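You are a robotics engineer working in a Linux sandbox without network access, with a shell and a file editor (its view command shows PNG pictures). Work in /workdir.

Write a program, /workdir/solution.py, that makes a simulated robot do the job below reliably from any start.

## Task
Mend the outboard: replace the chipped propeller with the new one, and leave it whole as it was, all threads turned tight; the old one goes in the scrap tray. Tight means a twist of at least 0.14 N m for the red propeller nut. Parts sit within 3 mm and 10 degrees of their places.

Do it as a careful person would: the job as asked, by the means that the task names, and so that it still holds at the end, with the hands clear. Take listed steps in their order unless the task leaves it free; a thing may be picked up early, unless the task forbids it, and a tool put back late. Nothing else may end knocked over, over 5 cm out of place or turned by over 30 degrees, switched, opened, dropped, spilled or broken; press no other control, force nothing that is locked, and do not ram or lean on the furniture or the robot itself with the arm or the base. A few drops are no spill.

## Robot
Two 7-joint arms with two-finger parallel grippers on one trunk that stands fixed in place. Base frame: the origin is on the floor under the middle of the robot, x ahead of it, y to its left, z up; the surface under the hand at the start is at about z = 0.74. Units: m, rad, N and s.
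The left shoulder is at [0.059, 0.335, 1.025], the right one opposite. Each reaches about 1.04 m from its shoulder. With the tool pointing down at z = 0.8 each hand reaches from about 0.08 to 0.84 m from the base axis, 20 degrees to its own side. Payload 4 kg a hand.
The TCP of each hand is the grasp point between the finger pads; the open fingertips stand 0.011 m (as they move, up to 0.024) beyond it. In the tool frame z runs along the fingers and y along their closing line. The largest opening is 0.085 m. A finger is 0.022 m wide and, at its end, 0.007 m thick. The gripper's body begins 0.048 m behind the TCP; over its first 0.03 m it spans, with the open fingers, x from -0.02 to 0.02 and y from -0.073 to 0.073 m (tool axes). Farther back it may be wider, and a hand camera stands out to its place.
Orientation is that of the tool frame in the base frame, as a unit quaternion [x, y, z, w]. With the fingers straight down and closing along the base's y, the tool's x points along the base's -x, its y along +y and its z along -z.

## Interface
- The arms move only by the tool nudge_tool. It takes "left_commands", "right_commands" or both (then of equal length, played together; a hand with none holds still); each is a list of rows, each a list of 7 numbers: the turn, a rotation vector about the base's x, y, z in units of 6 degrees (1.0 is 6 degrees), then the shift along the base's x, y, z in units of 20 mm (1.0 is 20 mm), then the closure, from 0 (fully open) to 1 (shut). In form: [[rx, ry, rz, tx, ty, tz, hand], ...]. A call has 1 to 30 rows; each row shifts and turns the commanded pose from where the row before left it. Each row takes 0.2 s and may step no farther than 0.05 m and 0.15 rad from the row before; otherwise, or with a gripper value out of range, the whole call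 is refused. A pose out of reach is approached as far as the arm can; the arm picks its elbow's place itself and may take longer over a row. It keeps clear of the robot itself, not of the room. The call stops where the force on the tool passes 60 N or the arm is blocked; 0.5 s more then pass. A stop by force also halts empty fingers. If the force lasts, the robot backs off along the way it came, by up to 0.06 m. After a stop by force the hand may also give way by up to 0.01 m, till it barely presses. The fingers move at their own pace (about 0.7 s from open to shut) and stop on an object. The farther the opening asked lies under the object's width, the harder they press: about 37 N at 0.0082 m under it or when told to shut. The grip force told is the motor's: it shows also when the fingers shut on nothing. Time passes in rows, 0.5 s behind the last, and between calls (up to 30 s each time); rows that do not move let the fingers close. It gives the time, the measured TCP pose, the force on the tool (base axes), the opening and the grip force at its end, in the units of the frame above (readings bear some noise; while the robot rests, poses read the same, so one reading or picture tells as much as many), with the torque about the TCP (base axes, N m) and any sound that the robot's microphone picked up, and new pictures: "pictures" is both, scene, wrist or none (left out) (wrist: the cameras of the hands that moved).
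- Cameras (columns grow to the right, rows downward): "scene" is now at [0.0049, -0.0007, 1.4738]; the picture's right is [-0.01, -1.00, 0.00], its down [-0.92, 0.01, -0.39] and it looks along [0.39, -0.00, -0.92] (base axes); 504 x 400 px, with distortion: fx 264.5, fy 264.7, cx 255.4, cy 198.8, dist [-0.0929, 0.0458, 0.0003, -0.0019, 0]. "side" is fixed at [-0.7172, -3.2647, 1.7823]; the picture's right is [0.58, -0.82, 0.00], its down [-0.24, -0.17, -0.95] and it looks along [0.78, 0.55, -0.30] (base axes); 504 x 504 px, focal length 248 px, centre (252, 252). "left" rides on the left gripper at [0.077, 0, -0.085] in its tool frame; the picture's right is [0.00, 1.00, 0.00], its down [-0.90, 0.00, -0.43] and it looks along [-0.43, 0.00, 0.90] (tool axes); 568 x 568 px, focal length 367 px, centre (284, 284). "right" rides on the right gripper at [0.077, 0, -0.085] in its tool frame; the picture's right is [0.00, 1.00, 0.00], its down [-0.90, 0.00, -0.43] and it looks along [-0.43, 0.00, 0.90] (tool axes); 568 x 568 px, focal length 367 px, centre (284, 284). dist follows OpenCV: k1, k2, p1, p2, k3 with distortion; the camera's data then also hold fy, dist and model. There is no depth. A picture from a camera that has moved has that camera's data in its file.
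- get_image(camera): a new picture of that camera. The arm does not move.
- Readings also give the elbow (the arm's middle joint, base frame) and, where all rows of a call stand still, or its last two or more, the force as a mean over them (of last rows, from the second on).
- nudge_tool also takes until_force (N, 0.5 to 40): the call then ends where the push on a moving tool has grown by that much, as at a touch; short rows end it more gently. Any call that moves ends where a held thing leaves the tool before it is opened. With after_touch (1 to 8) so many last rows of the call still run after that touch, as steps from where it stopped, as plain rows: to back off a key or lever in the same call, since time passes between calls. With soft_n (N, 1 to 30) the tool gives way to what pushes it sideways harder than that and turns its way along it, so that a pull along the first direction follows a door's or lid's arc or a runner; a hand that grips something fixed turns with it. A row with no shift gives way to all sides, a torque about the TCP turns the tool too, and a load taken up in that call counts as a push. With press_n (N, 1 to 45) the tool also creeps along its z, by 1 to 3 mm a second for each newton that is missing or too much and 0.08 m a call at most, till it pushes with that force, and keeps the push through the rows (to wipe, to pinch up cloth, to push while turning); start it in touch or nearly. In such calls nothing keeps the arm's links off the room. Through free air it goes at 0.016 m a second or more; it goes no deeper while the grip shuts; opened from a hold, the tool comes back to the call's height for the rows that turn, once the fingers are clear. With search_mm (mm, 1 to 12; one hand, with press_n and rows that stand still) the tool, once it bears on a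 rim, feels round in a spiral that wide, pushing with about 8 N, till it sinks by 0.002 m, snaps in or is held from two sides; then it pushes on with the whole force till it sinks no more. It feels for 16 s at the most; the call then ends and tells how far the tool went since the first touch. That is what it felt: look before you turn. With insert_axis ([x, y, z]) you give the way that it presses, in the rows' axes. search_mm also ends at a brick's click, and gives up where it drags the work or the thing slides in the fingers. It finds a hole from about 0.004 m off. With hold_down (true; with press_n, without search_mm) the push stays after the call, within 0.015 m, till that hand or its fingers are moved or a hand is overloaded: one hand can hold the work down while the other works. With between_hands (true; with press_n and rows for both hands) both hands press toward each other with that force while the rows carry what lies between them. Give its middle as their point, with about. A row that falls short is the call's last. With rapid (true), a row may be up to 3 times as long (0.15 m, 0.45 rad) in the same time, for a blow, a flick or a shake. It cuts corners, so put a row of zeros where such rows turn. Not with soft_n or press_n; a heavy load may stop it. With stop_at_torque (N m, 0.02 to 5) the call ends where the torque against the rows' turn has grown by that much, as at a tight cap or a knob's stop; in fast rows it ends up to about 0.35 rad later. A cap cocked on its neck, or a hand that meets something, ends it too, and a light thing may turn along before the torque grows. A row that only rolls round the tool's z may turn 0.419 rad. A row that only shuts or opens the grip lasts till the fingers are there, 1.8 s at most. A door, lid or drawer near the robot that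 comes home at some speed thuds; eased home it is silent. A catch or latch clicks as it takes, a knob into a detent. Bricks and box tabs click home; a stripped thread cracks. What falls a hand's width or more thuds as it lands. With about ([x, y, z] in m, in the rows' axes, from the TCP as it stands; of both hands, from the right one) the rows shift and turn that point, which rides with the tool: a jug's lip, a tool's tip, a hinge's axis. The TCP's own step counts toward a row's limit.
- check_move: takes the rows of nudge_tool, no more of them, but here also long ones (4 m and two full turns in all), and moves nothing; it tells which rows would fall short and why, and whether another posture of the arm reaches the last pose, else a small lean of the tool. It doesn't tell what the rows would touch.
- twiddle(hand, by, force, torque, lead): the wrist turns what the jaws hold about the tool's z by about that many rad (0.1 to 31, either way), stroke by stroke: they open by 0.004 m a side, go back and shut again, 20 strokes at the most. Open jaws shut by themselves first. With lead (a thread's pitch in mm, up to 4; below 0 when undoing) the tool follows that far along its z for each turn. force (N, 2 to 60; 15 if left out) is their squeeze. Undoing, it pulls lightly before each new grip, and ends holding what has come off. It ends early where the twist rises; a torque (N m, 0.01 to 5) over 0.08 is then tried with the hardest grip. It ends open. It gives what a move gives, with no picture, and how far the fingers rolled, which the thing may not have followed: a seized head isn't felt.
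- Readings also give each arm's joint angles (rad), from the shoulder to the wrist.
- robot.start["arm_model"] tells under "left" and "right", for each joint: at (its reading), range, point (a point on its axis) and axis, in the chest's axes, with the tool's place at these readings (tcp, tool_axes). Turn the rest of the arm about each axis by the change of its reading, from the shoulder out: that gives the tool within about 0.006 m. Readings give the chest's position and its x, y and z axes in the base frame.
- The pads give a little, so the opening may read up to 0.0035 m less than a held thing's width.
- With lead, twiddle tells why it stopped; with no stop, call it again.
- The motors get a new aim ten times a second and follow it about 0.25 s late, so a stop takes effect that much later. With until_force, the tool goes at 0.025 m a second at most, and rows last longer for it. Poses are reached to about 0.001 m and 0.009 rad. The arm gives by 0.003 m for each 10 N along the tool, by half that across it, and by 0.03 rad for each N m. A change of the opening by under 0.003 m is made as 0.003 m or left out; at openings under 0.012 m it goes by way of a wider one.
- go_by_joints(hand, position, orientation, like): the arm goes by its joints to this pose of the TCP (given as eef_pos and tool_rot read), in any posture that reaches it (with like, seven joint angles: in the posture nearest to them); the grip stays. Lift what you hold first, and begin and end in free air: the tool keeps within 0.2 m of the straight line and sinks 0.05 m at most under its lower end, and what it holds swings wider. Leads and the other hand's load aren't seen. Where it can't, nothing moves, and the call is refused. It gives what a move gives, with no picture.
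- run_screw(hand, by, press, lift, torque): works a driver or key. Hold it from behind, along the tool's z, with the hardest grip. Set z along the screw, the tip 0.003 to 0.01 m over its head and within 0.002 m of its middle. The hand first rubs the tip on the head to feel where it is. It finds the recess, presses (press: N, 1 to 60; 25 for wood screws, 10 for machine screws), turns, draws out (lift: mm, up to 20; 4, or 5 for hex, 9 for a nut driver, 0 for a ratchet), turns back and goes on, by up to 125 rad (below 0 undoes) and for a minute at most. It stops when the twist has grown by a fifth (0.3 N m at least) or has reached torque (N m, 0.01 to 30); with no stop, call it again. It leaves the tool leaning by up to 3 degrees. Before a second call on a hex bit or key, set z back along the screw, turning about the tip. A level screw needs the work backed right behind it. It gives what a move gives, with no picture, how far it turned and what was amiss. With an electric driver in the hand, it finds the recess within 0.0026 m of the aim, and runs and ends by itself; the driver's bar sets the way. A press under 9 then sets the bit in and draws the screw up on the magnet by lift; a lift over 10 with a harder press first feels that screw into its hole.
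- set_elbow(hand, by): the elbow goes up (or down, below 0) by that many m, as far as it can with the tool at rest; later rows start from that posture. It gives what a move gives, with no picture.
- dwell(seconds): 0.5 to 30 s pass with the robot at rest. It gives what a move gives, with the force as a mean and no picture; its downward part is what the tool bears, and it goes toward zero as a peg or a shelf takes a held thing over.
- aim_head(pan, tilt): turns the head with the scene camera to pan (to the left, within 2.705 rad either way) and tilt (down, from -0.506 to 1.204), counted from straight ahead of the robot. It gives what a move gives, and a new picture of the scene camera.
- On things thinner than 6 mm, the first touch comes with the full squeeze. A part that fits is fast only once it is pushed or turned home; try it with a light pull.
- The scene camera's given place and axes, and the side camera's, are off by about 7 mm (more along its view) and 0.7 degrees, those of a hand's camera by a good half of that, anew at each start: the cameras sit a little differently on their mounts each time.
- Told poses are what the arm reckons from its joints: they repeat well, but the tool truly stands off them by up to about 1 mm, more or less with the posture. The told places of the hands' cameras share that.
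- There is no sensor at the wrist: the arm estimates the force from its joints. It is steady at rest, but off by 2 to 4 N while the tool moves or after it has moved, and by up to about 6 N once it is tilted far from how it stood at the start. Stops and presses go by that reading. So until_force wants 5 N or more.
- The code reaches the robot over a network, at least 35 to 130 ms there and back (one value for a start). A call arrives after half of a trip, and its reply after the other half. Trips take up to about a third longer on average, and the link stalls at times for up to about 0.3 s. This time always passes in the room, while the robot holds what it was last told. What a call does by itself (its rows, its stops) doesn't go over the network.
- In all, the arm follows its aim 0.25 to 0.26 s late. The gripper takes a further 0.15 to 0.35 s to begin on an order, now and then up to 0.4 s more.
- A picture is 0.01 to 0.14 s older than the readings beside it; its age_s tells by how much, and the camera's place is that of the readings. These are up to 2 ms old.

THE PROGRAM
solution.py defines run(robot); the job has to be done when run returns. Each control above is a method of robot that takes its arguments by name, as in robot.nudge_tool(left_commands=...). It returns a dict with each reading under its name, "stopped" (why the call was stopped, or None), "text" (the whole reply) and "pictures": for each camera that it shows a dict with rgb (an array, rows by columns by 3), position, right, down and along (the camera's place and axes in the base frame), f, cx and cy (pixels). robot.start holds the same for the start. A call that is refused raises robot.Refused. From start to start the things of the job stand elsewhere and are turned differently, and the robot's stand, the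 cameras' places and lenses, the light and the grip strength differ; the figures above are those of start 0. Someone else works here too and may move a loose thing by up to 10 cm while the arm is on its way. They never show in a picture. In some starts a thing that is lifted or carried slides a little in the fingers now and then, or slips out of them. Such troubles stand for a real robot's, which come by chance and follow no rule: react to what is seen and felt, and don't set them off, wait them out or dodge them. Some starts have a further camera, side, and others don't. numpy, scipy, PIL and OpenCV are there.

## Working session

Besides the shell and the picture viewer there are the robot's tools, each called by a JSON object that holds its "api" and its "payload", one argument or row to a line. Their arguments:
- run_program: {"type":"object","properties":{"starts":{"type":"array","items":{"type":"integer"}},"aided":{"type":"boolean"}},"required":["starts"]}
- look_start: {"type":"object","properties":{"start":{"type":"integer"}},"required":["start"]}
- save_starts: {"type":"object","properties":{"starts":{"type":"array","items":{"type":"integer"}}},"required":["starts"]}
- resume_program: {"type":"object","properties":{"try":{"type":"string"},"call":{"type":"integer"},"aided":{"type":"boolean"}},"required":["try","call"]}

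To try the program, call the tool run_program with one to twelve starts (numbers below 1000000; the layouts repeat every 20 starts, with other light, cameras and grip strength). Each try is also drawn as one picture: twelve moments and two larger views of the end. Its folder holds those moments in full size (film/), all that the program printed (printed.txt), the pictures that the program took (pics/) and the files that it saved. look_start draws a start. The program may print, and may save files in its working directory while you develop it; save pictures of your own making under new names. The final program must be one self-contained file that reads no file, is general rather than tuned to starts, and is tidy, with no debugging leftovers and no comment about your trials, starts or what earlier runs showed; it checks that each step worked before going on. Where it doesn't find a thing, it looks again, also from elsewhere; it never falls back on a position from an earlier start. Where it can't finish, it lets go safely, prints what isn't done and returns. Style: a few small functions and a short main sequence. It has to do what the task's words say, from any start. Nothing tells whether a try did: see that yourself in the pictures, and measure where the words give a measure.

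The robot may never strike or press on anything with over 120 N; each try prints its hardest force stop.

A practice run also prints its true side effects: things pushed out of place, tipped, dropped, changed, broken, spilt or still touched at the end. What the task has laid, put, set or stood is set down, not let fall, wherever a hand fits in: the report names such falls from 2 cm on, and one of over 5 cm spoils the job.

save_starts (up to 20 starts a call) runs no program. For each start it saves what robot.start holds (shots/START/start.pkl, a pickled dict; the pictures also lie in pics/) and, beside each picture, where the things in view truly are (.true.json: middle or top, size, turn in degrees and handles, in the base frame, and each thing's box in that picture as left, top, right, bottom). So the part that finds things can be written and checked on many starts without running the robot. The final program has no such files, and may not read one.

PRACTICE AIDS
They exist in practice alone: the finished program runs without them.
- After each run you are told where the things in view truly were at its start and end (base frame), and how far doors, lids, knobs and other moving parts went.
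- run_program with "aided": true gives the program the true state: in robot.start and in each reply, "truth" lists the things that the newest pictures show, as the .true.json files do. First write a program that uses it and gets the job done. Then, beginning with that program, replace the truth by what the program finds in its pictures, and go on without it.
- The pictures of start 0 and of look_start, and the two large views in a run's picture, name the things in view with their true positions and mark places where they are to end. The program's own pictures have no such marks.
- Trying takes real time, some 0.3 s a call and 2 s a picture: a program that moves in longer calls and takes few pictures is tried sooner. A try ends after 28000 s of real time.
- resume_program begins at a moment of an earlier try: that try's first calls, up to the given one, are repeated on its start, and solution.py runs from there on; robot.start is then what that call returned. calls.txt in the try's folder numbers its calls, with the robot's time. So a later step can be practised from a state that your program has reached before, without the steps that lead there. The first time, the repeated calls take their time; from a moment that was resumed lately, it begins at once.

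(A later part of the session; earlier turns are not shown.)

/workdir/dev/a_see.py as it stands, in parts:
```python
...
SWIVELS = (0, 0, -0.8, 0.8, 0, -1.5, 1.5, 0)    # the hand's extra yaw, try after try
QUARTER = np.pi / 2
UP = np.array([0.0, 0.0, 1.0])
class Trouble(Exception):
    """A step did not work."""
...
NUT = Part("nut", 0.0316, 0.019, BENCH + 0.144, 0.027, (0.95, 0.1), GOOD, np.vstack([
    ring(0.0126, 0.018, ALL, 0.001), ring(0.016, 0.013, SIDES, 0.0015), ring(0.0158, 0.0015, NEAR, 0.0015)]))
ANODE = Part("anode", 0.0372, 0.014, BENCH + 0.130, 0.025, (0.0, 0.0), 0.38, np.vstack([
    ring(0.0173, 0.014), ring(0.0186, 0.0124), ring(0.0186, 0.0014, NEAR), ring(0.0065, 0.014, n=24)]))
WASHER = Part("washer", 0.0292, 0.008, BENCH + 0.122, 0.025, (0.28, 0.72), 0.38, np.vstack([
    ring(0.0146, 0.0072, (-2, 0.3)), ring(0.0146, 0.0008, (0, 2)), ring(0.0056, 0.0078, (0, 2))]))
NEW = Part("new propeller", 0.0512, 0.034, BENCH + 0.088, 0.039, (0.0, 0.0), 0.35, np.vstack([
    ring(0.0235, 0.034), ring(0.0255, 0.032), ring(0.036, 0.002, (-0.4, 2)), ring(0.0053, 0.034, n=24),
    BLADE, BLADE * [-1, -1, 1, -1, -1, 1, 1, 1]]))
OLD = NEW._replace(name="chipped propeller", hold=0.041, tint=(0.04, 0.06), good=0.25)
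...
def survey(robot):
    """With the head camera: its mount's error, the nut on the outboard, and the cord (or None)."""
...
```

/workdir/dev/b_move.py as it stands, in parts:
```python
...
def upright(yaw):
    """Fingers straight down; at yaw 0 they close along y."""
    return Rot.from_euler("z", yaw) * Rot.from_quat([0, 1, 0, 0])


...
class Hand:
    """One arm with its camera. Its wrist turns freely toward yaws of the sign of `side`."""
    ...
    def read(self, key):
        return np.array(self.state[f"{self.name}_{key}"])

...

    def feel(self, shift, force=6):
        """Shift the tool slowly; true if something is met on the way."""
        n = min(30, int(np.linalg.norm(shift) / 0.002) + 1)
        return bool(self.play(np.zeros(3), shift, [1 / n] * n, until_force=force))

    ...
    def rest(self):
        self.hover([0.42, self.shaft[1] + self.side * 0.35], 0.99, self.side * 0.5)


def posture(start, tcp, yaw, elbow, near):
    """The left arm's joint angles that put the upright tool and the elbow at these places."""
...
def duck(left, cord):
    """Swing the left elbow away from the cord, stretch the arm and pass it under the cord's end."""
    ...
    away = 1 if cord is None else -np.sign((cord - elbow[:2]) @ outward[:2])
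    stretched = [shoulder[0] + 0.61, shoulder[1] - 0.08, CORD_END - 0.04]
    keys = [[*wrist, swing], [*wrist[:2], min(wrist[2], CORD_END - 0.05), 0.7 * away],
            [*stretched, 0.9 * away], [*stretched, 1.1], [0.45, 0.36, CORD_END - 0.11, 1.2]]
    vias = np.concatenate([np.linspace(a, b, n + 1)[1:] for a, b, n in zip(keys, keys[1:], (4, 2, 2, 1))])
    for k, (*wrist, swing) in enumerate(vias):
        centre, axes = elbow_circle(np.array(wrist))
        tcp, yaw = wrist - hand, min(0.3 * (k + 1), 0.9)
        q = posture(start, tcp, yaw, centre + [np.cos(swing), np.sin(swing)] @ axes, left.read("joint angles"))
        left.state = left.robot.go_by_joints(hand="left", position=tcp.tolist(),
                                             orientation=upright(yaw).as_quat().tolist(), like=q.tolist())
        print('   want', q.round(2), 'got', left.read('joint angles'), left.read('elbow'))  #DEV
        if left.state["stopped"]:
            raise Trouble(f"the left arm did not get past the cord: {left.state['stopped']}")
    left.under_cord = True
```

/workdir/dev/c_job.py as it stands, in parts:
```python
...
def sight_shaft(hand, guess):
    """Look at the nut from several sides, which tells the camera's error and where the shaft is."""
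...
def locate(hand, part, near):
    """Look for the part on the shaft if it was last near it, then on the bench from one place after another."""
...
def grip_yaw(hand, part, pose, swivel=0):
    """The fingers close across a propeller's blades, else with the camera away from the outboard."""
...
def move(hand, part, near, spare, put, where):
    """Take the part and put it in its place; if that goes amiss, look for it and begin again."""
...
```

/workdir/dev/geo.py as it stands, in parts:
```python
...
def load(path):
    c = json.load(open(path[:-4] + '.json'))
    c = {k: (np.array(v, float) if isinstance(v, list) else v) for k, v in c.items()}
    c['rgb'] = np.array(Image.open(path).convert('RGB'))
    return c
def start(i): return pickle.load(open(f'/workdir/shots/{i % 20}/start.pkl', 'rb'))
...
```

```bash
cd /workdir/dev; cat t8.py; echo -----; cat shots.py; echo -----; cat bx.sh; echo ----; cat x8.py; echo ----; cat data.py; echo ---; cat mont.py; echo ---; cat show.py tail.py ctx.py; ls ../runs | tail -30
```

```text
from shots import *
np.set_printoptions(suppress=True,linewidth=200,precision=3)
from PIL import Image, ImageDraw
def patches(pic, part, near, dbg=None):
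    step = 0.001
    offsets = np.arange(-0.2, 0.2, step)
    grid = np.stack([*np.meshgrid(near[0] + offsets, near[1] + offsets), np.full((len(offsets),) * 2, BENCH + 0.022)], -1)
    light = np.log(sample(cv2.blur(pic["rgb"], (3, 3)).astype(np.float32), project(pic, grid)) + 8)
    off = np.linalg.norm(-np.diff(light) - part.tint, axis=-1)
    shade = light[..., 1] - np.log(np.quantile(pic["rgb"][..., 1], 0.75) + 8)
    alike = off < 0.27 if part is NUT else off < 0.2 if part is WASHER else (off < 0.12) & (shade > -0.7) & (shade < 0.15)
    alike = cv2.morphologyEx(cv2.morphologyEx(alike.astype(np.uint8), cv2.MORPH_CLOSE, np.ones((3, 3))), cv2.MORPH_OPEN, np.ones((5, 5)))
    out=[]
    for contour in cv2.findContours(alike, cv2.RETR_EXTERNAL, cv2.CHAIN_APPROX_NONE)[0]:
        (u, v), (a, b), angle = cv2.minAreaRect(contour)
        solid = cv2.drawContours(np.zeros_like(alike), [contour], 0, 1, -1)
        depth = cv2.distanceTransform(solid, cv2.DIST_L2, 5)
        k = np.unravel_index(depth.argmax(), depth.shape)
        out.append((grid[int(v),int(u)], grid[k], max(a,b), min(a,b), cv2.contourArea(contour)/(a*b+1), depth.max()*2))
    return out, alike
if __name__=='__main__':
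  ims=[]; L=[]
  for r in RUNS:
    for p in shots(r):
        part=K[p['part']][1]
        if part is NEW: continue
        near=on_plane(p,(284,284),BENCH)[:2]-0.04*p['along'][:2]/np.linalg.norm(p['along'][:2])
        B,al=patches(p,part,near); T=p['t']
        s=f"{p['part'][:6]} {r[9:]}#{p['n']}"
        for c,h,a,b,fill,d in B:
            if part is OLD and not (a>70 and d>25): continue
            if part is not OLD and not (0.7<a/1000/part.width<1.5): continue
            c=h if part is OLD else c
            e=np.linalg.norm(c[:2]-T[0][:2])*1000 if T else 999
            s+=f" | {'*' if e<30 else ''}e{e:.0f} {a:.0f}x{b:.0f} f{fill:.2f} d{d:.0f}"
        L.append(s)
        if part is OLD: ims.append(Image.fromarray(al*255).resize((200,200)))
  print('\n'.join(sorted(L)))
  W=Image.new('L',(200*5,200*((len(ims)+4)//5)))
  for k,im in enumerate(ims): W.paste(im,(k%5*200,k//5*200))
  W.save('/tmp/m.png')
-----
from data import *
from a_see import *
K={'washer':('thruwas',WASHER),'anode':('zincano',ANODE),'nut':('propnut',NUT),'new propeller':('newpro',NEW),'chipped propeller':('chippro',OLD)}
def shots(run):
    F,S=fixes(run); L={p['n']:p for p in looks(run)}
    lines=open(glob.glob(f'/workdir/runs/{run}*')[0]+'/log.txt').read().split('\n'); out=[]
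    for l,m in zip(lines,lines[1:]):
        if ' look ' in l and m.startswith('   SHOT'):
            p=L[int(l.split()[0][1:])]; p=corrected(p,F[p['hand']]); p['part']=m[8:]; p['shaft']=S[p['hand']]; p['t']=p['T'].get(K[p['part']][0]); out.append(p)
    return out
RUNS=['033_start6','033_start14','033_start16','033_start17','033_start18','033_start19']
if __name__=='__main__':
    from PIL import Image, ImageDraw
    ims=[]
    for r in RUNS:
        for p in shots(r):
            if p['t'] is None or 'prop' in p['part']: continue
            u,v=project(p,p['t'][0]); d=np.linalg.norm(p['t'][0]-p['position']); w=int(0.035/d*367)
            im=Image.fromarray(p['rgb']).crop((int(u-w),int(v-w),int(u+w),int(v+w))).resize((140,140),Image.LANCZOS)
            ImageDraw.Draw(im).text((2,2),f"{r[9:]} #{p['n']} {p['t'][2]}",fill=(255,0,255)); ims.append(im)
    W=Image.new('RGB',(140*10,140*((len(ims)+9)//10)))
    for k,im in enumerate(ims): W.paste(im,(k%10*140,k//10*140))
    W.save('/tmp/m.png')
    print(' '.join(p['file'] for r in RUNS for p in shots(r) if 'prop' in p['part']).replace('/workdir/runs/',''))
-----
#!/bin/bash
# bx.sh experiment.py [run] : experiment with the calibration of that run
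cd /workdir/dev
(cat a_see.py b_move.py c_job.py dev_util.py
[ -n "$2" ] && python3 -c "
from data import fixes
F,S=fixes('$2'); print('CALS =',[((F[h]*1000).round(1).tolist(),S[h].tolist()) for h in ('left','right')])"
cat $1 z_log.py) > ../solution.py
----

def run(robot):
    import os
    rng = np.random.default_rng(int.from_bytes(os.urandom(4), 'little'))
    left, h = Hand(robot, "left"), Hand(robot, "right")
    right = h
    head, nut, cord = survey(robot)
    right.go(np.array([0.42, nut[1] - 0.35, 1.08]), -0.5)
    duck(left, cord)
    sight_shaft(left, nut)
    left.rest()
    sight_shaft(right, nut)
    def shots(h, part, places):
        t = None
        for xy in places:
            h.hover(xy, 0.95, 0); h.look(); print('   SHOT', part.name)
            t = next((t for t in h.reply['truth'] if t['name'].endswith(part.name) and 'centre' in t), t)
        print('X', part.name, t and ((np.array(t['centre']) - np.r_[h.shaft, BENCH]).round(3).tolist(), t['tilt']))
        if t and t['centre'][2] > 0.7 and t['centre'][0] < h.shaft[0] + 0.08:
            h.hover(t['centre'][:2], 0.95, 0); h.look(); print('   SHOT', part.name)
            if part not in (OLD, NEW) or 1:
                h.hover(t['centre'][:2], 0.95, h.side * QUARTER)
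                h.feel_to(max(t['centre'][2] + 0.065, 0.87 if np.linalg.norm(t['centre'][:2] - h.shaft) < 0.1 else 0), 10); h.look(); print('   SHOT', part.name)
        return t
    parked = [(part, np.r_[right.shaft + [-0.11, y], 0]) for part, y in ((NUT, -0.07), (ANODE, 0.0), (WASHER, 0.07))]
    for part, place in parked:
        move(right, part, right.shaft, place, park, place[:2])
    def drop(h, part, xy, yaw):
        carry(h, xy, yaw); h.grip(0.075); h.state = robot.dwell(seconds=2.5)
        shots(h, part, [xy, h.shaft + [-0.12, h.side * 0.05], h.shaft + [0.05, h.side * 0.2]])
    for (part, place), y in zip(parked, (-0.22, -0.13, -0.03)):
        try:
            def grab(h, part, where): pass
            move(h, part, place[:2], place, grab, None)
            h.go(np.r_[h.shaft + [-0.14, y], 0.83], -QUARTER)
            h.lean = -0.4; h.go(h.pos)
            h.lean = 0; h.go(h.pos); set_down(h)
            xy = h.pos[:2]; z = BENCH + part.hold - 0.002
            h.rise(0.81); h.lean = -0.38
            off = upright(-QUARTER).apply([0.006, 0, 0])
            h.go(np.r_[xy, 0.80] + off, within=0.001); h.feel_to(z); h.grip(0)
            h.rise(0.82); h.lean = 1.15; h.go(np.r_[xy, 0.82], -QUARTER + rng.uniform(-0.7, 0.1))
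            h.feel_to(0.75); h.grip(part.width + 0.02); h.state = robot.dwell(seconds=1)
            shots(h, part, [xy + rng.uniform(-0.1, 0.1, 2), xy + rng.uniform(-0.1, 0.1, 2)])
        except Trouble as e:
            print('X', e); h.grip(0.06)
    try:
        take(h, OLD, locate(h, OLD, h.shaft), 0)
        drop(h, OLD, h.shaft + [0, -rng.uniform(0.02, 0.2)], -QUARTER)
    except Trouble as e:
        print('X', e); h.grip(0.075)
    h.rest()
    move(left, NEW, left.shaft + [0.02, 0.24], np.r_[left.shaft + [0, 0.24], QUARTER], grab, None)
    drop(left, NEW, left.shaft + [0, rng.uniform(0.02, 0.17)], QUARTER)
----
import sys; sys.path.insert(0,'/workdir/dev')
import json,glob,re,numpy as np
from geo import load
def looks(run):
    run=glob.glob(f'/workdir/runs/{run}*')[0]
    files=sorted((f for f in glob.glob(run+'/pics/*.png') if re.search(r'_(left|right)\.png',f) and '/000_' not in f),key=lambda f:int(f.split('/')[-1].split('_')[0]))
    L=[l for l in open(run+'/log.txt') if ' look ' in l]
    out=[]
    for f,l in zip(files,L):
        T={t[0]:(np.array(t[1]),t[2],t[3]) for t in json.loads(l.split('TRUTH')[1])}
        p=load(f); p['T']=T; p['n']=int(l.split()[0][1:]); p['hand']=f.split('_')[-1][:-4]; p['file']=f
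        out.append(p)
    return out
def fixes(run):
    run=glob.glob(f'/workdir/runs/{run}*')[0]
    C=[np.array(re.findall(r'\[([^\]]*)\]',l)[0].split(),float)/1000 for l in open(run+'/log.txt') if l.startswith('   cal')]
    S=[np.array(re.findall(r'\[([^\]]*)\]',l)[1].split(),float) for l in open(run+'/log.txt') if l.startswith('   cal')]
    return {'left':C[1],'right':C[2]},{'left':S[1],'right':S[2]}
def noted(run):
    """looks with the note line that follows them"""
    from a_see import corrected
    F,S=fixes(run); L={p['n']:p for p in looks(run)}
    lines=open(glob.glob(f'/workdir/runs/{run}*')[0]+'/log.txt').read().split('\n'); out=[]
    for l,m in zip(lines,lines[1:]):
        if ' look ' in l and m.startswith('   '):
            p=L[int(l.split()[0][1:])]; p=corrected(p,F[p['hand']]); p['what']=m.split()[0]; p['part']=re.match(r'\s+\S+ ([a-z ]+) ',m).group(1); p['shaft']=S[p['hand']]; p['note']=m; out.append(p)
    return out
---
import sys
from PIL import Image, ImageDraw
# usage: mont.py out cols scale rot files...
out, cols, sc, rot = sys.argv[1], int(sys.argv[2]), float(sys.argv[3]), int(sys.argv[4])
ims = []
for f in sys.argv[5:]:
    crop = None
    if ':' in f:
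        f, c = f.split(':'); crop = tuple(map(int, c.split(',')))
    im = Image.open(f).convert('RGB')
    if crop: im = im.crop(crop)
    if rot: im = im.rotate(rot)
    im = im.resize((int(im.width * sc), int(im.height * sc)), Image.LANCZOS)
    ImageDraw.Draw(im).text((3, 3), '/'.join(f.split('/')[-3::2]), fill=(255, 0, 255))
    ims.append(im)
w = max(i.width for i in ims); h = max(i.height for i in ims)
W = Image.new('RGB', (w * cols, h * ((len(ims) + cols - 1) // cols)))
for k, im in enumerate(ims): W.paste(im, ((k % cols) * w, (k // cols) * h))
W.save(out)
---
import sys,glob,re
for run in sys.argv[2:]:
    d=glob.glob(f'/workdir/runs/{run}*')[0]; print('=====',d)
    for l in open(d+'/log.txt'):
        l=l.rstrip().replace('nudge_t ','').replace("np.float64","")
        if re.search(sys.argv[1],l): print(re.sub(r' +',' ',l)[:230])
import sys,glob,re
n=int(sys.argv[1])
for run in sys.argv[2:]:
    d=glob.glob(f'/workdir/runs/{run}*')[0]; print('=====',d)
    L=[l.rstrip() for l in open(d+'/log.txt') if ' look ' not in l and not l.startswith(('  File','    ','Traceback'))]
    for l in L[-n:]: print(re.sub(r' +',' ',l.replace('nudge_t ',''))[:200])
import sys,glob,re
pat,b,a=sys.argv[1],int(sys.argv[2]),int(sys.argv[3])
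for run in sys.argv[4:]:
  for d in sorted(glob.glob(f'/workdir/runs/{run}')):
    L=[l.rstrip() for l in open(d+'/log.txt') if ' look ' not in l and not l.startswith(('  File','    ','Traceback'))]
    for k,l in enumerate(L):
        if re.search(pat,l):
            print('=====',d)
            for m in L[max(0,k-b):k+a+1]: print(re.sub(r' +',' ',re.sub(r'tint \[[^\]]*\]| ?stopped in|; the commanded.*?(?= \[|$)','',m.replace('nudge_t ','')))[:175])
026_start3
026_start4
026_start7
026_start8
026_start9
027_start0
027_start1
027_start10
027_start11
027_start12
027_start13
027_start2
027_start3
027_start4
027_start7
027_start8
027_start9
028_start12
029_start12
030_start12
031_start12
032_start12
033_start14
033_start15
033_start16
033_start17
033_start18
033_start19
033_start5
033_start6
```

```bash
cd /workdir/dev; python3 mont.py /tmp/m.png 2 1.2 0 ../start0/pics/000_scene.png ../start0/pics/000_right.png; python3 tail.py 12 020_start10; grep -h "^The\|^X" ../runs/019*/log.txt ../runs/020*/log.txt | sort | uniq -c
```

```text
===== /workdir/runs/020_start10
 bench anode 0.3 tcp [-106.4 -77.5 209.7] z 0.74 yaw 32.0 tilt 0.0 tint [0.14 0.1 ] err ([445.6, 86.2, 694.0], 'yaw', 67.0, 'tilt', 0)
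#95 t371 r [0.5238, -0.3051, 0.9495] [ 0.1 -0.3 0.2] F [0.5, 1.2, -1.0] w 0.02 0.1 E 1.352
 bench anode 0.29 tcp [-133. -46.3 210.1] z 0.74 yaw -13.0 tilt 0.0 tint [0.09 0.08] err ([644.2, -181.3, 694.0], 'yaw', 67.0, 'tilt', 0)
#97 t375 r [0.5233, -0.0048, 0.9498] [-0.3 0.2 -0.1] F [0.0, -0.7, -0.6] w 0.02 0.1 E 1.3049
 bench anode 0.38 tcp [-139.2 -3.4 209.3] z 0.74 yaw 69.0 tilt 0.0 tint [0.05 0.07] err ([647.6, 159.5, 694.0], 'yaw', 67.0, 'tilt', 0)
#99 t381 r [0.3539, -0.4561, 0.9507] [ 0.2 -0.1 -0. ] F [1.5, 1.6, -0.4] w 0.02 0.1 E 1.3791
 bench anode 0.29 tcp [-132.8 -45.3 211. ] z 0.74 yaw -18.0 tilt 0.0 tint [0.04 0.04] err ([473.3, -331.9, 694.0], 'yaw', 67.0, 'tilt', 0)
#101 t385 r [0.5228, -0.4559, 0.9501] [ 0.2 -0.1 -0. ] F [-0.3, -0.2, -0.5] w 0.02 0.1 E 1.3229
 bench anode 0.29 tcp [-133.6 -45.7 210.4] z 0.74 yaw -63.0 tilt 0.0 tint [0.08 0.08] err ([643.0, -332.1, 694.0], 'yaw', 67.0, 'tilt', 0)
The anode: it is nowhere to be seen.
#103 t387 r [0.5227, -0.4554, 0.9501] [-0.1 -0.1 0. ] F [-1.0, 0.0, 0.0] w 0.04 0.0 E 1.3229
<run_path>.Trouble: the anode is not in its place
      2 The anode: it has slipped from the fingers.
      1 The anode: it is no longer there.
      1 The anode: it is nowhere to be seen.
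      1 The new propeller: it has slipped from the fingers.
      3 The new propeller: it is no longer there.
      1 The new propeller: the left hand did not get to [0.37  0.322 0.95 ]: stopped in row 18 (left hand): the arm was blocked (forearm on something outside); the commanded pose is now the measured one.
      1 The new propeller: the left hand did not get to [0.371 0.321 0.95 ]: stopped in row 8 (left hand): the arm was blocked (forearm on something outside); the commanded pose is now the measured one.
      1 The new propeller: the left hand did not get to [0.371 0.322 0.95 ]: stopped in row 15 (left hand): the arm was blocked (forearm on something outside); the commanded pose is now the measured one.
      1 The new propeller: the left hand did not get to [0.371 0.322 0.95 ]: stopped in row 16 (left hand): the arm was blocked (forearm on something outside); the commanded pose is now the measured one.
      1 The new propeller: the left hand did not get to [0.371 0.322 0.95 ]: stopped in row 19 (left hand): the arm was blocked (forearm on something outside); the commanded pose is now the measured one.
      1 The new propeller: the left hand did not get to [0.44  0.254 0.95 ]: stopped in row 21 (left hand): the arm was blocked (forearm on something outside); the commanded pose is now the measured one.
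      1 The new propeller: the left hand did not get to [0.44  0.254 0.951]: stopped in row 19 (left hand): the arm was blocked (forearm on something outside); the commanded pose is now the measured one.
      1 The nut: it is no longer there.
      1 The nut: it sits askew in the fingers.
      1 The washer: it has slipped from the fingers.
      1 The washer: it is no longer there.
```

View /tmp/m.png

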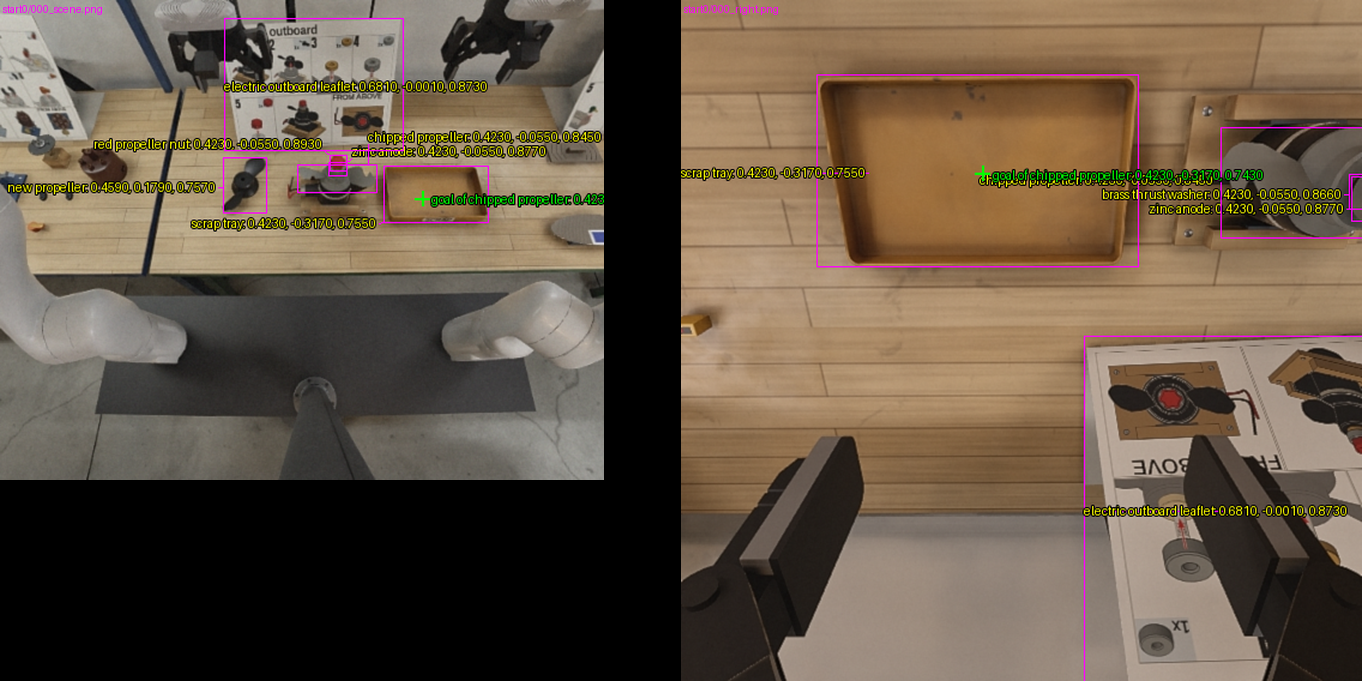

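```bash
cd /workdir/dev; python3 - <<'E'
import pickle,glob,numpy as np
np.set_printoptions(suppress=True,linewidth=200,precision=2)
for k in range(20):
    s=pickle.load(open(f'../shots/{k}/start.pkl','rb'))
    print(k,np.array(s['right_joint angles']),np.array(s['right_eef_pos']),np.array(s['right_elbow']),'|',np.array(s['left_joint angles']))
print(s['arm_model']['right']['range'])
E
ls ../shots; python3 show.py '^The|^X|STOP|Trouble' 033_start15 | head -20
```

```text
0 [-0.69  0.51 -1.32  1.45  0.5   1.56  2.54] [ 0.46 -0.28  1.08] [ 0.21 -0.47  1.39] | [-0.23  0.48 -1.15  1.36  0.44  1.56  2.26]
1 [ 0.36  0.4  -0.34  1.23  0.13  1.53  2.46] [ 0.45 -0.08  1.09] [ 0.21 -0.28  1.41] | [ 1.4  -0.14  1.09  1.48  0.13  1.73  2.86]
2 [ 0.63  0.16 -0.03  1.36  0.01  1.62  2.49] [ 0.36 -0.1   1.15] [ 0.12 -0.3   1.44] | [-0.01  0.09 -0.3   1.42  0.03  1.64  2.85]
3 [ 0.59  0.11 -0.01  1.33  0.    1.7   2.54] [ 0.35 -0.12  1.17] [ 0.1  -0.31  1.44] | [-0.15  0.18 -0.6   1.33  0.1   1.66  2.7 ]
4 [ 0.44  0.41 -0.26  1.09  0.11  1.65  2.47] [ 0.46 -0.06  1.13] [ 0.21 -0.26  1.41] | [ 1.29 -0.09  1.05  1.5   0.08  1.69  2.91]
5 [-0.36  0.31 -1.01  1.46  0.26  1.52  2.5 ] [ 0.42 -0.19  1.1 ] [ 0.17 -0.38  1.43] | [ 0.53  0.11 -0.08  1.38  0.01  1.65  2.53]
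6 [ 0.5   0.04 -0.04  1.37  0.    1.73  2.6 ] [ 0.34 -0.16  1.19] [ 0.08 -0.33  1.45] | [-0.09  0.13 -0.44  1.58  0.05  1.44  2.79]
7 [-0.29  0.29 -0.94  1.36  0.23  1.61  2.53] [ 0.42 -0.18  1.13] [ 0.17 -0.37  1.43] | [ 0.21  0.08 -0.39  1.42  0.03  1.66  2.55]
8 [-0.57  0.34 -1.23  1.56  0.33  1.46  2.46] [ 0.41 -0.21  1.08] [ 0.17 -0.41  1.42] | [ 0.66  0.17  0.02  1.24 -0.01  1.74  2.5 ]
9 [ 0.15  0.36 -0.54  1.34  0.18  1.49  2.47] [ 0.45 -0.11  1.09] [ 0.2  -0.31  1.42] | [-0.14  0.21 -0.65  1.4   0.13  1.57  2.65]
10 [-0.7   0.47 -1.29  1.41  0.45  1.58  2.59] [ 0.46 -0.29  1.1 ] [ 0.2  -0.46  1.4 ] | [ 0.74  0.3   0.35  1.48 -0.1   1.38  2.76]
11 [ 0.58  0.15 -0.07  1.32  0.01  1.67  2.49] [ 0.36 -0.11  1.16] [ 0.12 -0.3   1.44] | [ 0.03  0.22 -0.47  1.31  0.1   1.64  2.65]
12 [-0.07  0.32 -0.72  1.41  0.21  1.49  2.5 ] [ 0.43 -0.15  1.09] [ 0.19 -0.35  1.43] | [ 0.57  0.1  -0.03  1.33  0.    1.71  2.54]
13 [-0.6   0.53 -1.26  1.42  0.5   1.55  2.51] [ 0.48 -0.26  1.08] [ 0.23 -0.45  1.39] | [ 1.26  0.28  0.78  1.24 -0.2   1.7   2.62]
14 [-0.09  0.33 -0.74  1.44  0.22  1.46  2.48] [ 0.43 -0.15  1.08] [ 0.19 -0.35  1.43] | [-0.05  0.22 -0.54  1.47  0.11  1.49  2.65]
15 [ 2.1  -0.49  1.23  1.51  0.47  1.78  2.34] [ 0.38 -0.27  1.16] [ 0.17 -0.49  1.4 ] | [ 0.39  0.61 -0.27  0.79  0.16  1.76  2.56]
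16 [-0.3   0.3  -0.95  1.47  0.25  1.5   2.5 ] [ 0.42 -0.18  1.1 ] [ 0.17 -0.37  1.43] | [-0.25  0.12 -0.6   1.48  0.07  1.56  2.79]
17 [-0.01  0.26 -0.59  1.29  0.14  1.64  2.59] [ 0.43 -0.17  1.15] [ 0.16 -0.34  1.43] | [ 0.06  0.23 -0.46  1.28  0.1   1.66  2.65]
18 [ 0.16  0.33 -0.5   1.29  0.16  1.55  2.5 ] [ 0.44 -0.12  1.11] [ 0.19 -0.32  1.42] | [ 0.12  0.17 -0.28  1.4   0.05  1.58  2.74]
19 [-0.91  0.56 -1.54  1.53  0.56  1.59  2.52] [ 0.44 -0.32  1.08] [ 0.19 -0.51  1.39] | [ 0.68  0.47  0.13  0.79 -0.07  1.88  2.56]
[[-3.05433, 3.05433], [-2.19911, 2.19911], [-3.05433, 3.05433], [0.03491, 2.53073], [-3.05433, 3.05433], [-2.04204, 2.04204], [-3.05433, 3.05433]]
0
1
10
11
12
13
14
15
16
17
18
19
2
3
4
5
6
7
8
9
===== /workdir/runs/033_start15
#60 t315 twiddle r {'by': -25, 'force': 30, 'lead': -1.5, 'torque': 0.6} [0.4232, -0.055, 0.9275] [70. 0.5 -0.9] F [-0.5, -0.2, -0.4] w 0.0316 27.4 E 1.1849 STOP it has come off its thread and is still held ['fingers rolled: -12.5
#66 t329 r {'until_force': 6} [0.3125, -0.1243, 0.7688] [ 0. 0. -0.1] F [-1.2, -0.4, 1.0] w 0.0316 27.5 E 1.2062 STOP stopped in row 27 (right hand): the force on the tool changed by as much as was asked; the commanded pose now
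The anode: the right hand did not get to [ 0.314 -0.054 0.812]: None.
The anode: the right hand did not get to [ 0.313 -0.055 0.811]: None.
The anode: the right hand did not get to [ 0.313 -0.053 0.81 ]: None.
The anode: the right hand did not get to [ 0.318 -0.06 0.795]: None.
The anode: the right hand did not get to [ 0.318 -0.06 0.795]: None.
The anode: the right hand did not get to [ 0.317 -0.06 0.795]: None.
The anode: the right hand did not get to [ 0.318 -0.058 0.79 ]: None.
The anode: the right hand did not get to [ 0.318 -0.06 0.795]: None.
 raise Trouble(f"could not {put.__name__} the {part.name}")
<run_path>.Trouble: could not park the anode
```

```bash
cd /workdir/dev; python3 - <<'E'
import re
b=open('b_move.py').read()
b=b.replace('''    def feel(self, shift, force=6):''','''    def go_by_joints(self, pos, yaw, like):
        self.state = self.robot.go_by_joints(hand=self.name, position=list(map(float, pos)),
                                             orientation=upright(yaw).as_quat().tolist(), like=list(map(float, like)))
        if self.state["stopped"]:
            raise Trouble(f"the {self.name} arm did not get into its posture: {self.state['stopped']}")

    def feel(self, shift, force=6):''')
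old=b[b.index('        q = posture(start, tcp, yaw, centre'):b.index('    left.under_cord = True')]
b=b.replace(old,'''        elbow = centre + [np.cos(swing), np.sin(swing)] @ axes
        left.go_by_joints(tcp, yaw, posture(start, tcp, yaw, elbow, left.read("joint angles")))
''')
open('b_move.py','w').write(b)
c=open('c_job.py').read()
old=c[c.index('def run(robot):'):]
c=c.replace(old,'''def mend(robot, left, right):
    head, nut, cord = survey(robot)
    right.go_by_joints([0.42, nut[1] - 0.35, 1.08], -0.5, ELBOW_OUT)
    duck(left, cord)
    sight_shaft(left, nut)
    left.rest()
    sight_shaft(right, nut)
    parked = [(part, np.r_[right.shaft + [-0.11, y], 0]) for part, y in ((NUT, -0.07), (ANODE, 0.0), (WASHER, 0.07))]
    for part, place in parked:
        move(right, part, right.shaft, place, park, place[:2])
    pin = locate(right, OLD, right.shaft)[3] % np.pi
    move(right, OLD, right.shaft, np.r_[right.shaft + [0, -0.26], -QUARTER], scrap, head)
    new = locate(left, NEW, left.shaft + [0.02, 0.24])
    move(left, NEW, new[:2], np.r_[new[:2], grip_yaw(left, NEW, new)], fit, pin)
    left.rest()
    for part, place in reversed(parked):
        move(right, part, place[:2], place, fit, pin)
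    right.rest()
    print('DONE')  #DEV


def run(robot):
    left, right = Hand(robot, "left"), Hand(robot, "right")
    try:
        mend(robot, left, right)
    except (Trouble, robot.Refused) as trouble:
        print(f"The outboard is not mended: {trouble}.")
        for hand in (left, right):
            with suppress(Trouble, robot.Refused):
                if hand.shaft is not None:
                    hand.rest()
''')
open('c_job.py','w').write(c)
a=open('a_see.py').read()
a=a.replace('QUARTER = np.pi / 2','ELBOW_OUT = (-0.9, 0.4, -0.9, 1.5, 0.3, 1.5, 2.3)   # the right arm\'s joints, clear of their limits\nQUARTER = np.pi / 2')
open('a_see.py','w').write(a)
E
cat a_see.py b_move.py c_job.py z_log.py > ../solution.py; python3 -c "import ast;ast.parse(open('../solution.py').read())"
```

```text
(no output)
```

{"api": "run_program", "payload": {
  "starts": [5,6,14,15,16,17,18,19],
  "aided": true
}}

```text
start 5: the program ran to its end; ended at 881 s after 235 calls; force stops 0; side effects: none; picture: runs/034_start5/film.png
truly, at the start (base frame, m): new propeller middle [0.459, 0.261, 0.757], turned -121.0 degrees; zinc anode middle [0.423, -0.005, 0.877], turned -90.0 degrees; red propeller nut middle [0.423, -0.005, 0.893], turned -90.0 degrees; chipped propeller middle [0.423, -0.005, 0.845], turned -90.0 degrees; scrap tray top [0.423, -0.267, 0.743], turned 90.0 degrees; scrap tray middle [0.423, -0.267, 0.755], turned -90.0 degrees; electric outboard leaflet middle [0.707, -0.093, 0.873], turned -87.0 degrees
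truly, at the end (base frame, m): new propeller middle [0.424, -0.005, 0.845], turned -90.0 degrees; brass thrust washer middle [0.423, -0.004, 0.866], turned -92.0 degrees; zinc anode middle [0.422, -0.005, 0.877], turned -90.0 degrees; red propeller nut middle [0.423, -0.005, 0.893], turned -90.0 degrees; chipped propeller middle [0.426, -0.258, 0.761], turned -90.0 degrees; scrap tray top [0.423, -0.267, 0.743], turned 90.0 degrees; scrap tray middle [0.423, -0.267, 0.755], turned -90.0 degrees; remote receiver middle [0.563, -0.57, 0.752], turned 0.0 degrees; distributor cap middle [0.513, 0.62, 0.79], turned -90.0 degrees; decoy wing middle [0.316, -0.66, 0.759], turned 0.0 degrees; electric outboard leaflet middle [0.707, -0.093, 0.873], turned -87.0 degrees; battery hatch middle [0.563, -0.705, 0.752], turned -90.0 degrees
The nut: it is no longer there.
DONE

start 6: the program ran to its end; ended at 832 s after 229 calls; force stops 0; side effects: none; picture: runs/034_start6/film.png
truly, at the start (base frame, m): new propeller middle [0.549, 0.299, 0.757], turned -121.0 degrees; brass thrust washer middle [0.423, -0.005, 0.866], turned -90.0 degrees; zinc anode middle [0.423, -0.005, 0.877], turned -90.0 degrees; red propeller nut middle [0.423, -0.005, 0.893], turned -90.0 degrees; chipped propeller middle [0.423, -0.005, 0.845], turned -90.0 degrees; scrap tray top [0.423, -0.267, 0.743], turned 90.0 degrees
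truly, at the end (base frame, m): new propeller middle [0.423, -0.005, 0.845], turned -90.0 degrees; brass thrust washer middle [0.423, -0.004, 0.866], turned -90.0 degrees; zinc anode middle [0.423, -0.004, 0.877], turned -90.0 degrees; red propeller nut middle [0.423, -0.005, 0.893], turned -90.0 degrees; chipped propeller middle [0.423, -0.26, 0.761], turned -90.0 degrees; scrap tray top [0.423, -0.267, 0.743], turned 90.0 degrees; scrap tray middle [0.423, -0.267, 0.755], turned -90.0 degrees; remote receiver middle [0.563, -0.57, 0.752], turned 0.0 degrees; distributor cap middle [0.513, 0.62, 0.79], turned -90.0 degrees; electric outboard leaflet middle [0.612, -0.083, 0.873], turned -90.0 degrees; decoy wing middle [0.316, -0.66, 0.759], turned 0.0 degrees; battery hatch middle [0.563, -0.705, 0.752], turned -90.0 degrees
DONE

start 14: the program ran to its end; ended at 906 s after 258 calls; force stops 0; side effects: none; picture: runs/034_start14/film.png
truly, at the start (base frame, m): new propeller middle [0.493, 0.197, 0.757], turned 40.0 degrees; brass thrust washer middle [0.473, 0.045, 0.866], turned -90.0 degrees; zinc anode middle [0.473, 0.045, 0.877], turned -90.0 degrees; red propeller nut middle [0.473, 0.045, 0.893], turned -90.0 degrees; chipped propeller middle [0.473, 0.045, 0.845], turned -90.0 degrees; scrap tray top [0.473, -0.217, 0.743], turned 90.0 degrees; scrap tray middle [0.473, -0.217, 0.755], turned -90.0 degrees; electric outboard leaflet middle [0.75, 0.061, 0.873], turned -87.0 degrees
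truly, at the end (base frame, m): new propeller middle [0.473, 0.045, 0.845], turned 90.0 degrees; brass thrust washer middle [0.472, 0.045, 0.866], turned -90.0 degrees; zinc anode middle [0.473, 0.046, 0.877], turned -90.0 degrees; red propeller nut middle [0.473, 0.045, 0.893], turned 149.0 degrees; chipped propeller middle [0.466, -0.21, 0.761], turned -91.0 degrees; scrap tray top [0.473, -0.217, 0.743], turned 90.0 degrees; scrap tray middle [0.473, -0.217, 0.755], turned -90.0 degrees; distributor cap middle [0.563, 0.67, 0.79], turned -90.0 degrees; remote receiver middle [0.613, -0.52, 0.752], turned 0.0 degrees; decoy wing middle [0.366, -0.61, 0.759], turned 0.0 degrees
The new propeller: it sits askew in the fingers.
The nut: it is no longer there.
DONE

start 15: the program ran to its end; ended at 996 s after 297 calls; force stops 0; side effects: chipped propeller was dropped, not set down; picture: runs/034_start15/film.png
truly, at the start (base frame, m): new propeller middle [0.389, 0.128, 0.757], turned -175.0 degrees; zinc anode middle [0.423, -0.055, 0.877], turned -90.0 degrees; red propeller nut middle [0.423, -0.055, 0.893], turned -90.0 degrees; chipped propeller middle [0.423, -0.055, 0.845], turned -90.0 degrees; scrap tray top [0.423, -0.317, 0.743], turned 90.0 degrees; electric outboard leaflet middle [0.69, -0.14, 0.873], turned -87.0 degrees; scrap tray middle [0.423, -0.317, 0.755], turned -90.0 degrees
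truly, at the end (base frame, m): new propeller middle [0.423, -0.055, 0.845], turned -90.0 degrees; brass thrust washer middle [0.422, -0.055, 0.866], turned -90.0 degrees; zinc anode middle [0.423, -0.054, 0.877], turned -90.0 degrees; red propeller nut middle [0.423, -0.055, 0.893], turned -89.0 degrees; chipped propeller middle [0.412, -0.311, 0.761], turned -90.0 degrees; scrap tray top [0.423, -0.317, 0.743], turned 90.0 degrees; scrap tray middle [0.423, -0.317, 0.755], turned -90.0 degrees; remote receiver middle [0.563, -0.62, 0.752], turned 0.0 degrees; distributor cap middle [0.513, 0.57, 0.79], turned -90.0 degrees; decoy wing middle [0.316, -0.71, 0.759], turned 0.0 degrees; electric outboard leaflet middle [0.69, -0.14, 0.873], turned -87.0 degrees; battery hatch middle [0.563, -0.755, 0.752], turned -90.0 degrees
The chipped propeller: it has slipped from the fingers.
The new propeller: it sits askew in the fingers.
The new propeller: it sits askew in the fingers.
DONE

start 16: the program ran to its end; ended at 904 s after 248 calls; force stops 0; side effects: none; picture: runs/034_start16/film.png
truly, at the start (base frame, m): new propeller middle [0.433, 0.291, 0.757], turned 74.0 degrees; brass thrust washer middle [0.473, 0.045, 0.866], turned -90.0 degrees; zinc anode middle [0.473, 0.045, 0.877], turned -90.0 degrees; red propeller nut middle [0.473, 0.045, 0.893], turned -90.0 degrees; chipped propeller middle [0.473, 0.045, 0.845], turned -90.0 degrees; scrap tray top [0.473, -0.217, 0.743], turned 90.0 degrees; scrap tray middle [0.473, -0.217, 0.755], turned -90.0 degrees; electric outboard leaflet middle [0.668, -0.068, 0.873], turned -89.0 degrees
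truly, at the end (base frame, m): new propeller middle [0.473, 0.044, 0.845], turned 90.0 degrees; brass thrust washer middle [0.474, 0.045, 0.866], turned -103.0 degrees; zinc anode middle [0.473, 0.045, 0.877], turned 146.0 degrees; red propeller nut middle [0.473, 0.045, 0.893], turned -30.0 degrees; chipped propeller middle [0.479, -0.21, 0.761], turned -92.0 degrees; scrap tray top [0.473, -0.217, 0.743], turned 90.0 degrees; scrap tray middle [0.473, -0.217, 0.755], turned -90.0 degrees; remote receiver middle [0.613, -0.52, 0.752], turned 0.0 degrees; electric outboard leaflet middle [0.668, -0.068, 0.873], turned -89.0 degrees; decoy wing middle [0.366, -0.61, 0.759], turned 0.0 degrees
The nut: it does not come off its thread.
DONE

start 17: the program ran to its end; ended at 835 s after 224 calls; force stops 0; side effects: none; picture: runs/034_start17/film.png
truly, at the start (base frame, m): new propeller middle [0.466, 0.205, 0.757], turned 102.0 degrees; zinc anode middle [0.473, -0.005, 0.877], turned -90.0 degrees; red propeller nut middle [0.473, -0.005, 0.893], turned -90.0 degrees; chipped propeller middle [0.473, -0.005, 0.845], turned -90.0 degrees; scrap tray top [0.473, -0.267, 0.743], turned 90.0 degrees; scrap tray middle [0.473, -0.267, 0.755], turned -90.0 degrees
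truly, at the end (base frame, m): new propeller middle [0.473, -0.005, 0.845], turned 90.0 degrees; brass thrust washer middle [0.472, -0.004, 0.866], turned -90.0 degrees; zinc anode middle [0.473, -0.004, 0.877], turned -90.0 degrees; red propeller nut middle [0.473, -0.005, 0.893], turned -90.0 degrees; chipped propeller middle [0.469, -0.256, 0.761], turned -90.0 degrees; scrap tray top [0.473, -0.267, 0.743], turned 90.0 degrees; scrap tray middle [0.473, -0.267, 0.755], turned -90.0 degrees; distributor cap middle [0.563, 0.62, 0.79], turned -90.0 degrees; remote receiver middle [0.613, -0.57, 0.752], turned 0.0 degrees; decoy wing middle [0.366, -0.66, 0.759], turned 0.0 degrees
DONE

start 18: the program ran to its end; ended at 863 s after 235 calls; force stops 0; side effects: none; picture: runs/034_start18/film.png
truly, at the start (base frame, m): new propeller middle [0.418, 0.262, 0.757], turned -10.0 degrees; zinc anode middle [0.473, 0.045, 0.877], turned -90.0 degrees; red propeller nut middle [0.473, 0.045, 0.893], turned -90.0 degrees; chipped propeller middle [0.473, 0.045, 0.845], turned -90.0 degrees; scrap tray top [0.473, -0.217, 0.743], turned 90.0 degrees; scrap tray middle [0.473, -0.217, 0.755], turned -90.0 degrees; electric outboard leaflet middle [0.726, -0.008, 0.873], turned -81.0 degrees
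truly, at the end (base frame, m): new propeller middle [0.473, 0.044, 0.845], turned 90.0 degrees; brass thrust washer middle [0.472, 0.045, 0.866], turned -90.0 degrees; zinc anode middle [0.473, 0.045, 0.877], turned -90.0 degrees; red propeller nut middle [0.473, 0.045, 0.893], turned -91.0 degrees; chipped propeller middle [0.471, -0.207, 0.761], turned -90.0 degrees; scrap tray top [0.473, -0.217, 0.743], turned 90.0 degrees; scrap tray middle [0.473, -0.217, 0.755], turned -90.0 degrees; distributor cap middle [0.563, 0.67, 0.79], turned -90.0 degrees; remote receiver middle [0.613, -0.52, 0.752], turned 0.0 degrees; decoy wing middle [0.366, -0.61, 0.759], turned 0.0 degrees
The anode: it is no longer there.
DONE

start 19: the program ran to its end; ended at 866 s after 249 calls; force stops 0; side effects: none; picture: runs/034_start19/film.png
truly, at the start (base frame, m): new propeller middle [0.457, 0.106, 0.757], turned 162.0 degrees; brass thrust washer middle [0.473, -0.105, 0.866], turned -90.0 degrees; zinc anode middle [0.473, -0.105, 0.877], turned -90.0 degrees; red propeller nut middle [0.473, -0.105, 0.893], turned -90.0 degrees; chipped propeller middle [0.473, -0.105, 0.845], turned -90.0 degrees; scrap tray top [0.473, -0.367, 0.743], turned 90.0 degrees; scrap tray middle [0.473, -0.367, 0.755], turned -90.0 degrees; electric outboard leaflet middle [0.726, -0.198, 0.873], turned -83.0 degrees
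truly, at the end (base frame, m): new propeller middle [0.473, -0.105, 0.845], turned -89.0 degrees; brass thrust washer middle [0.472, -0.105, 0.866], turned -90.0 degrees; zinc anode middle [0.473, -0.104, 0.877], turned -90.0 degrees; red propeller nut middle [0.473, -0.105, 0.893], turned -91.0 degrees; chipped propeller middle [0.468, -0.358, 0.761], turned -91.0 degrees; scrap tray top [0.473, -0.367, 0.743], turned 90.0 degrees; scrap tray middle [0.473, -0.367, 0.755], turned -90.0 degrees; distributor cap middle [0.563, 0.52, 0.79], turned -90.0 degrees; remote receiver middle [0.613, -0.67, 0.752], turned 0.0 degrees; decoy wing middle [0.366, -0.76, 0.759], turned 0.0 degrees; electric outboard leaflet middle [0.726, -0.198, 0.873], turned -83.0 degrees
The washer: it has slipped from the fingers.
The washer: it has slipped from the fingers.
DONE
```

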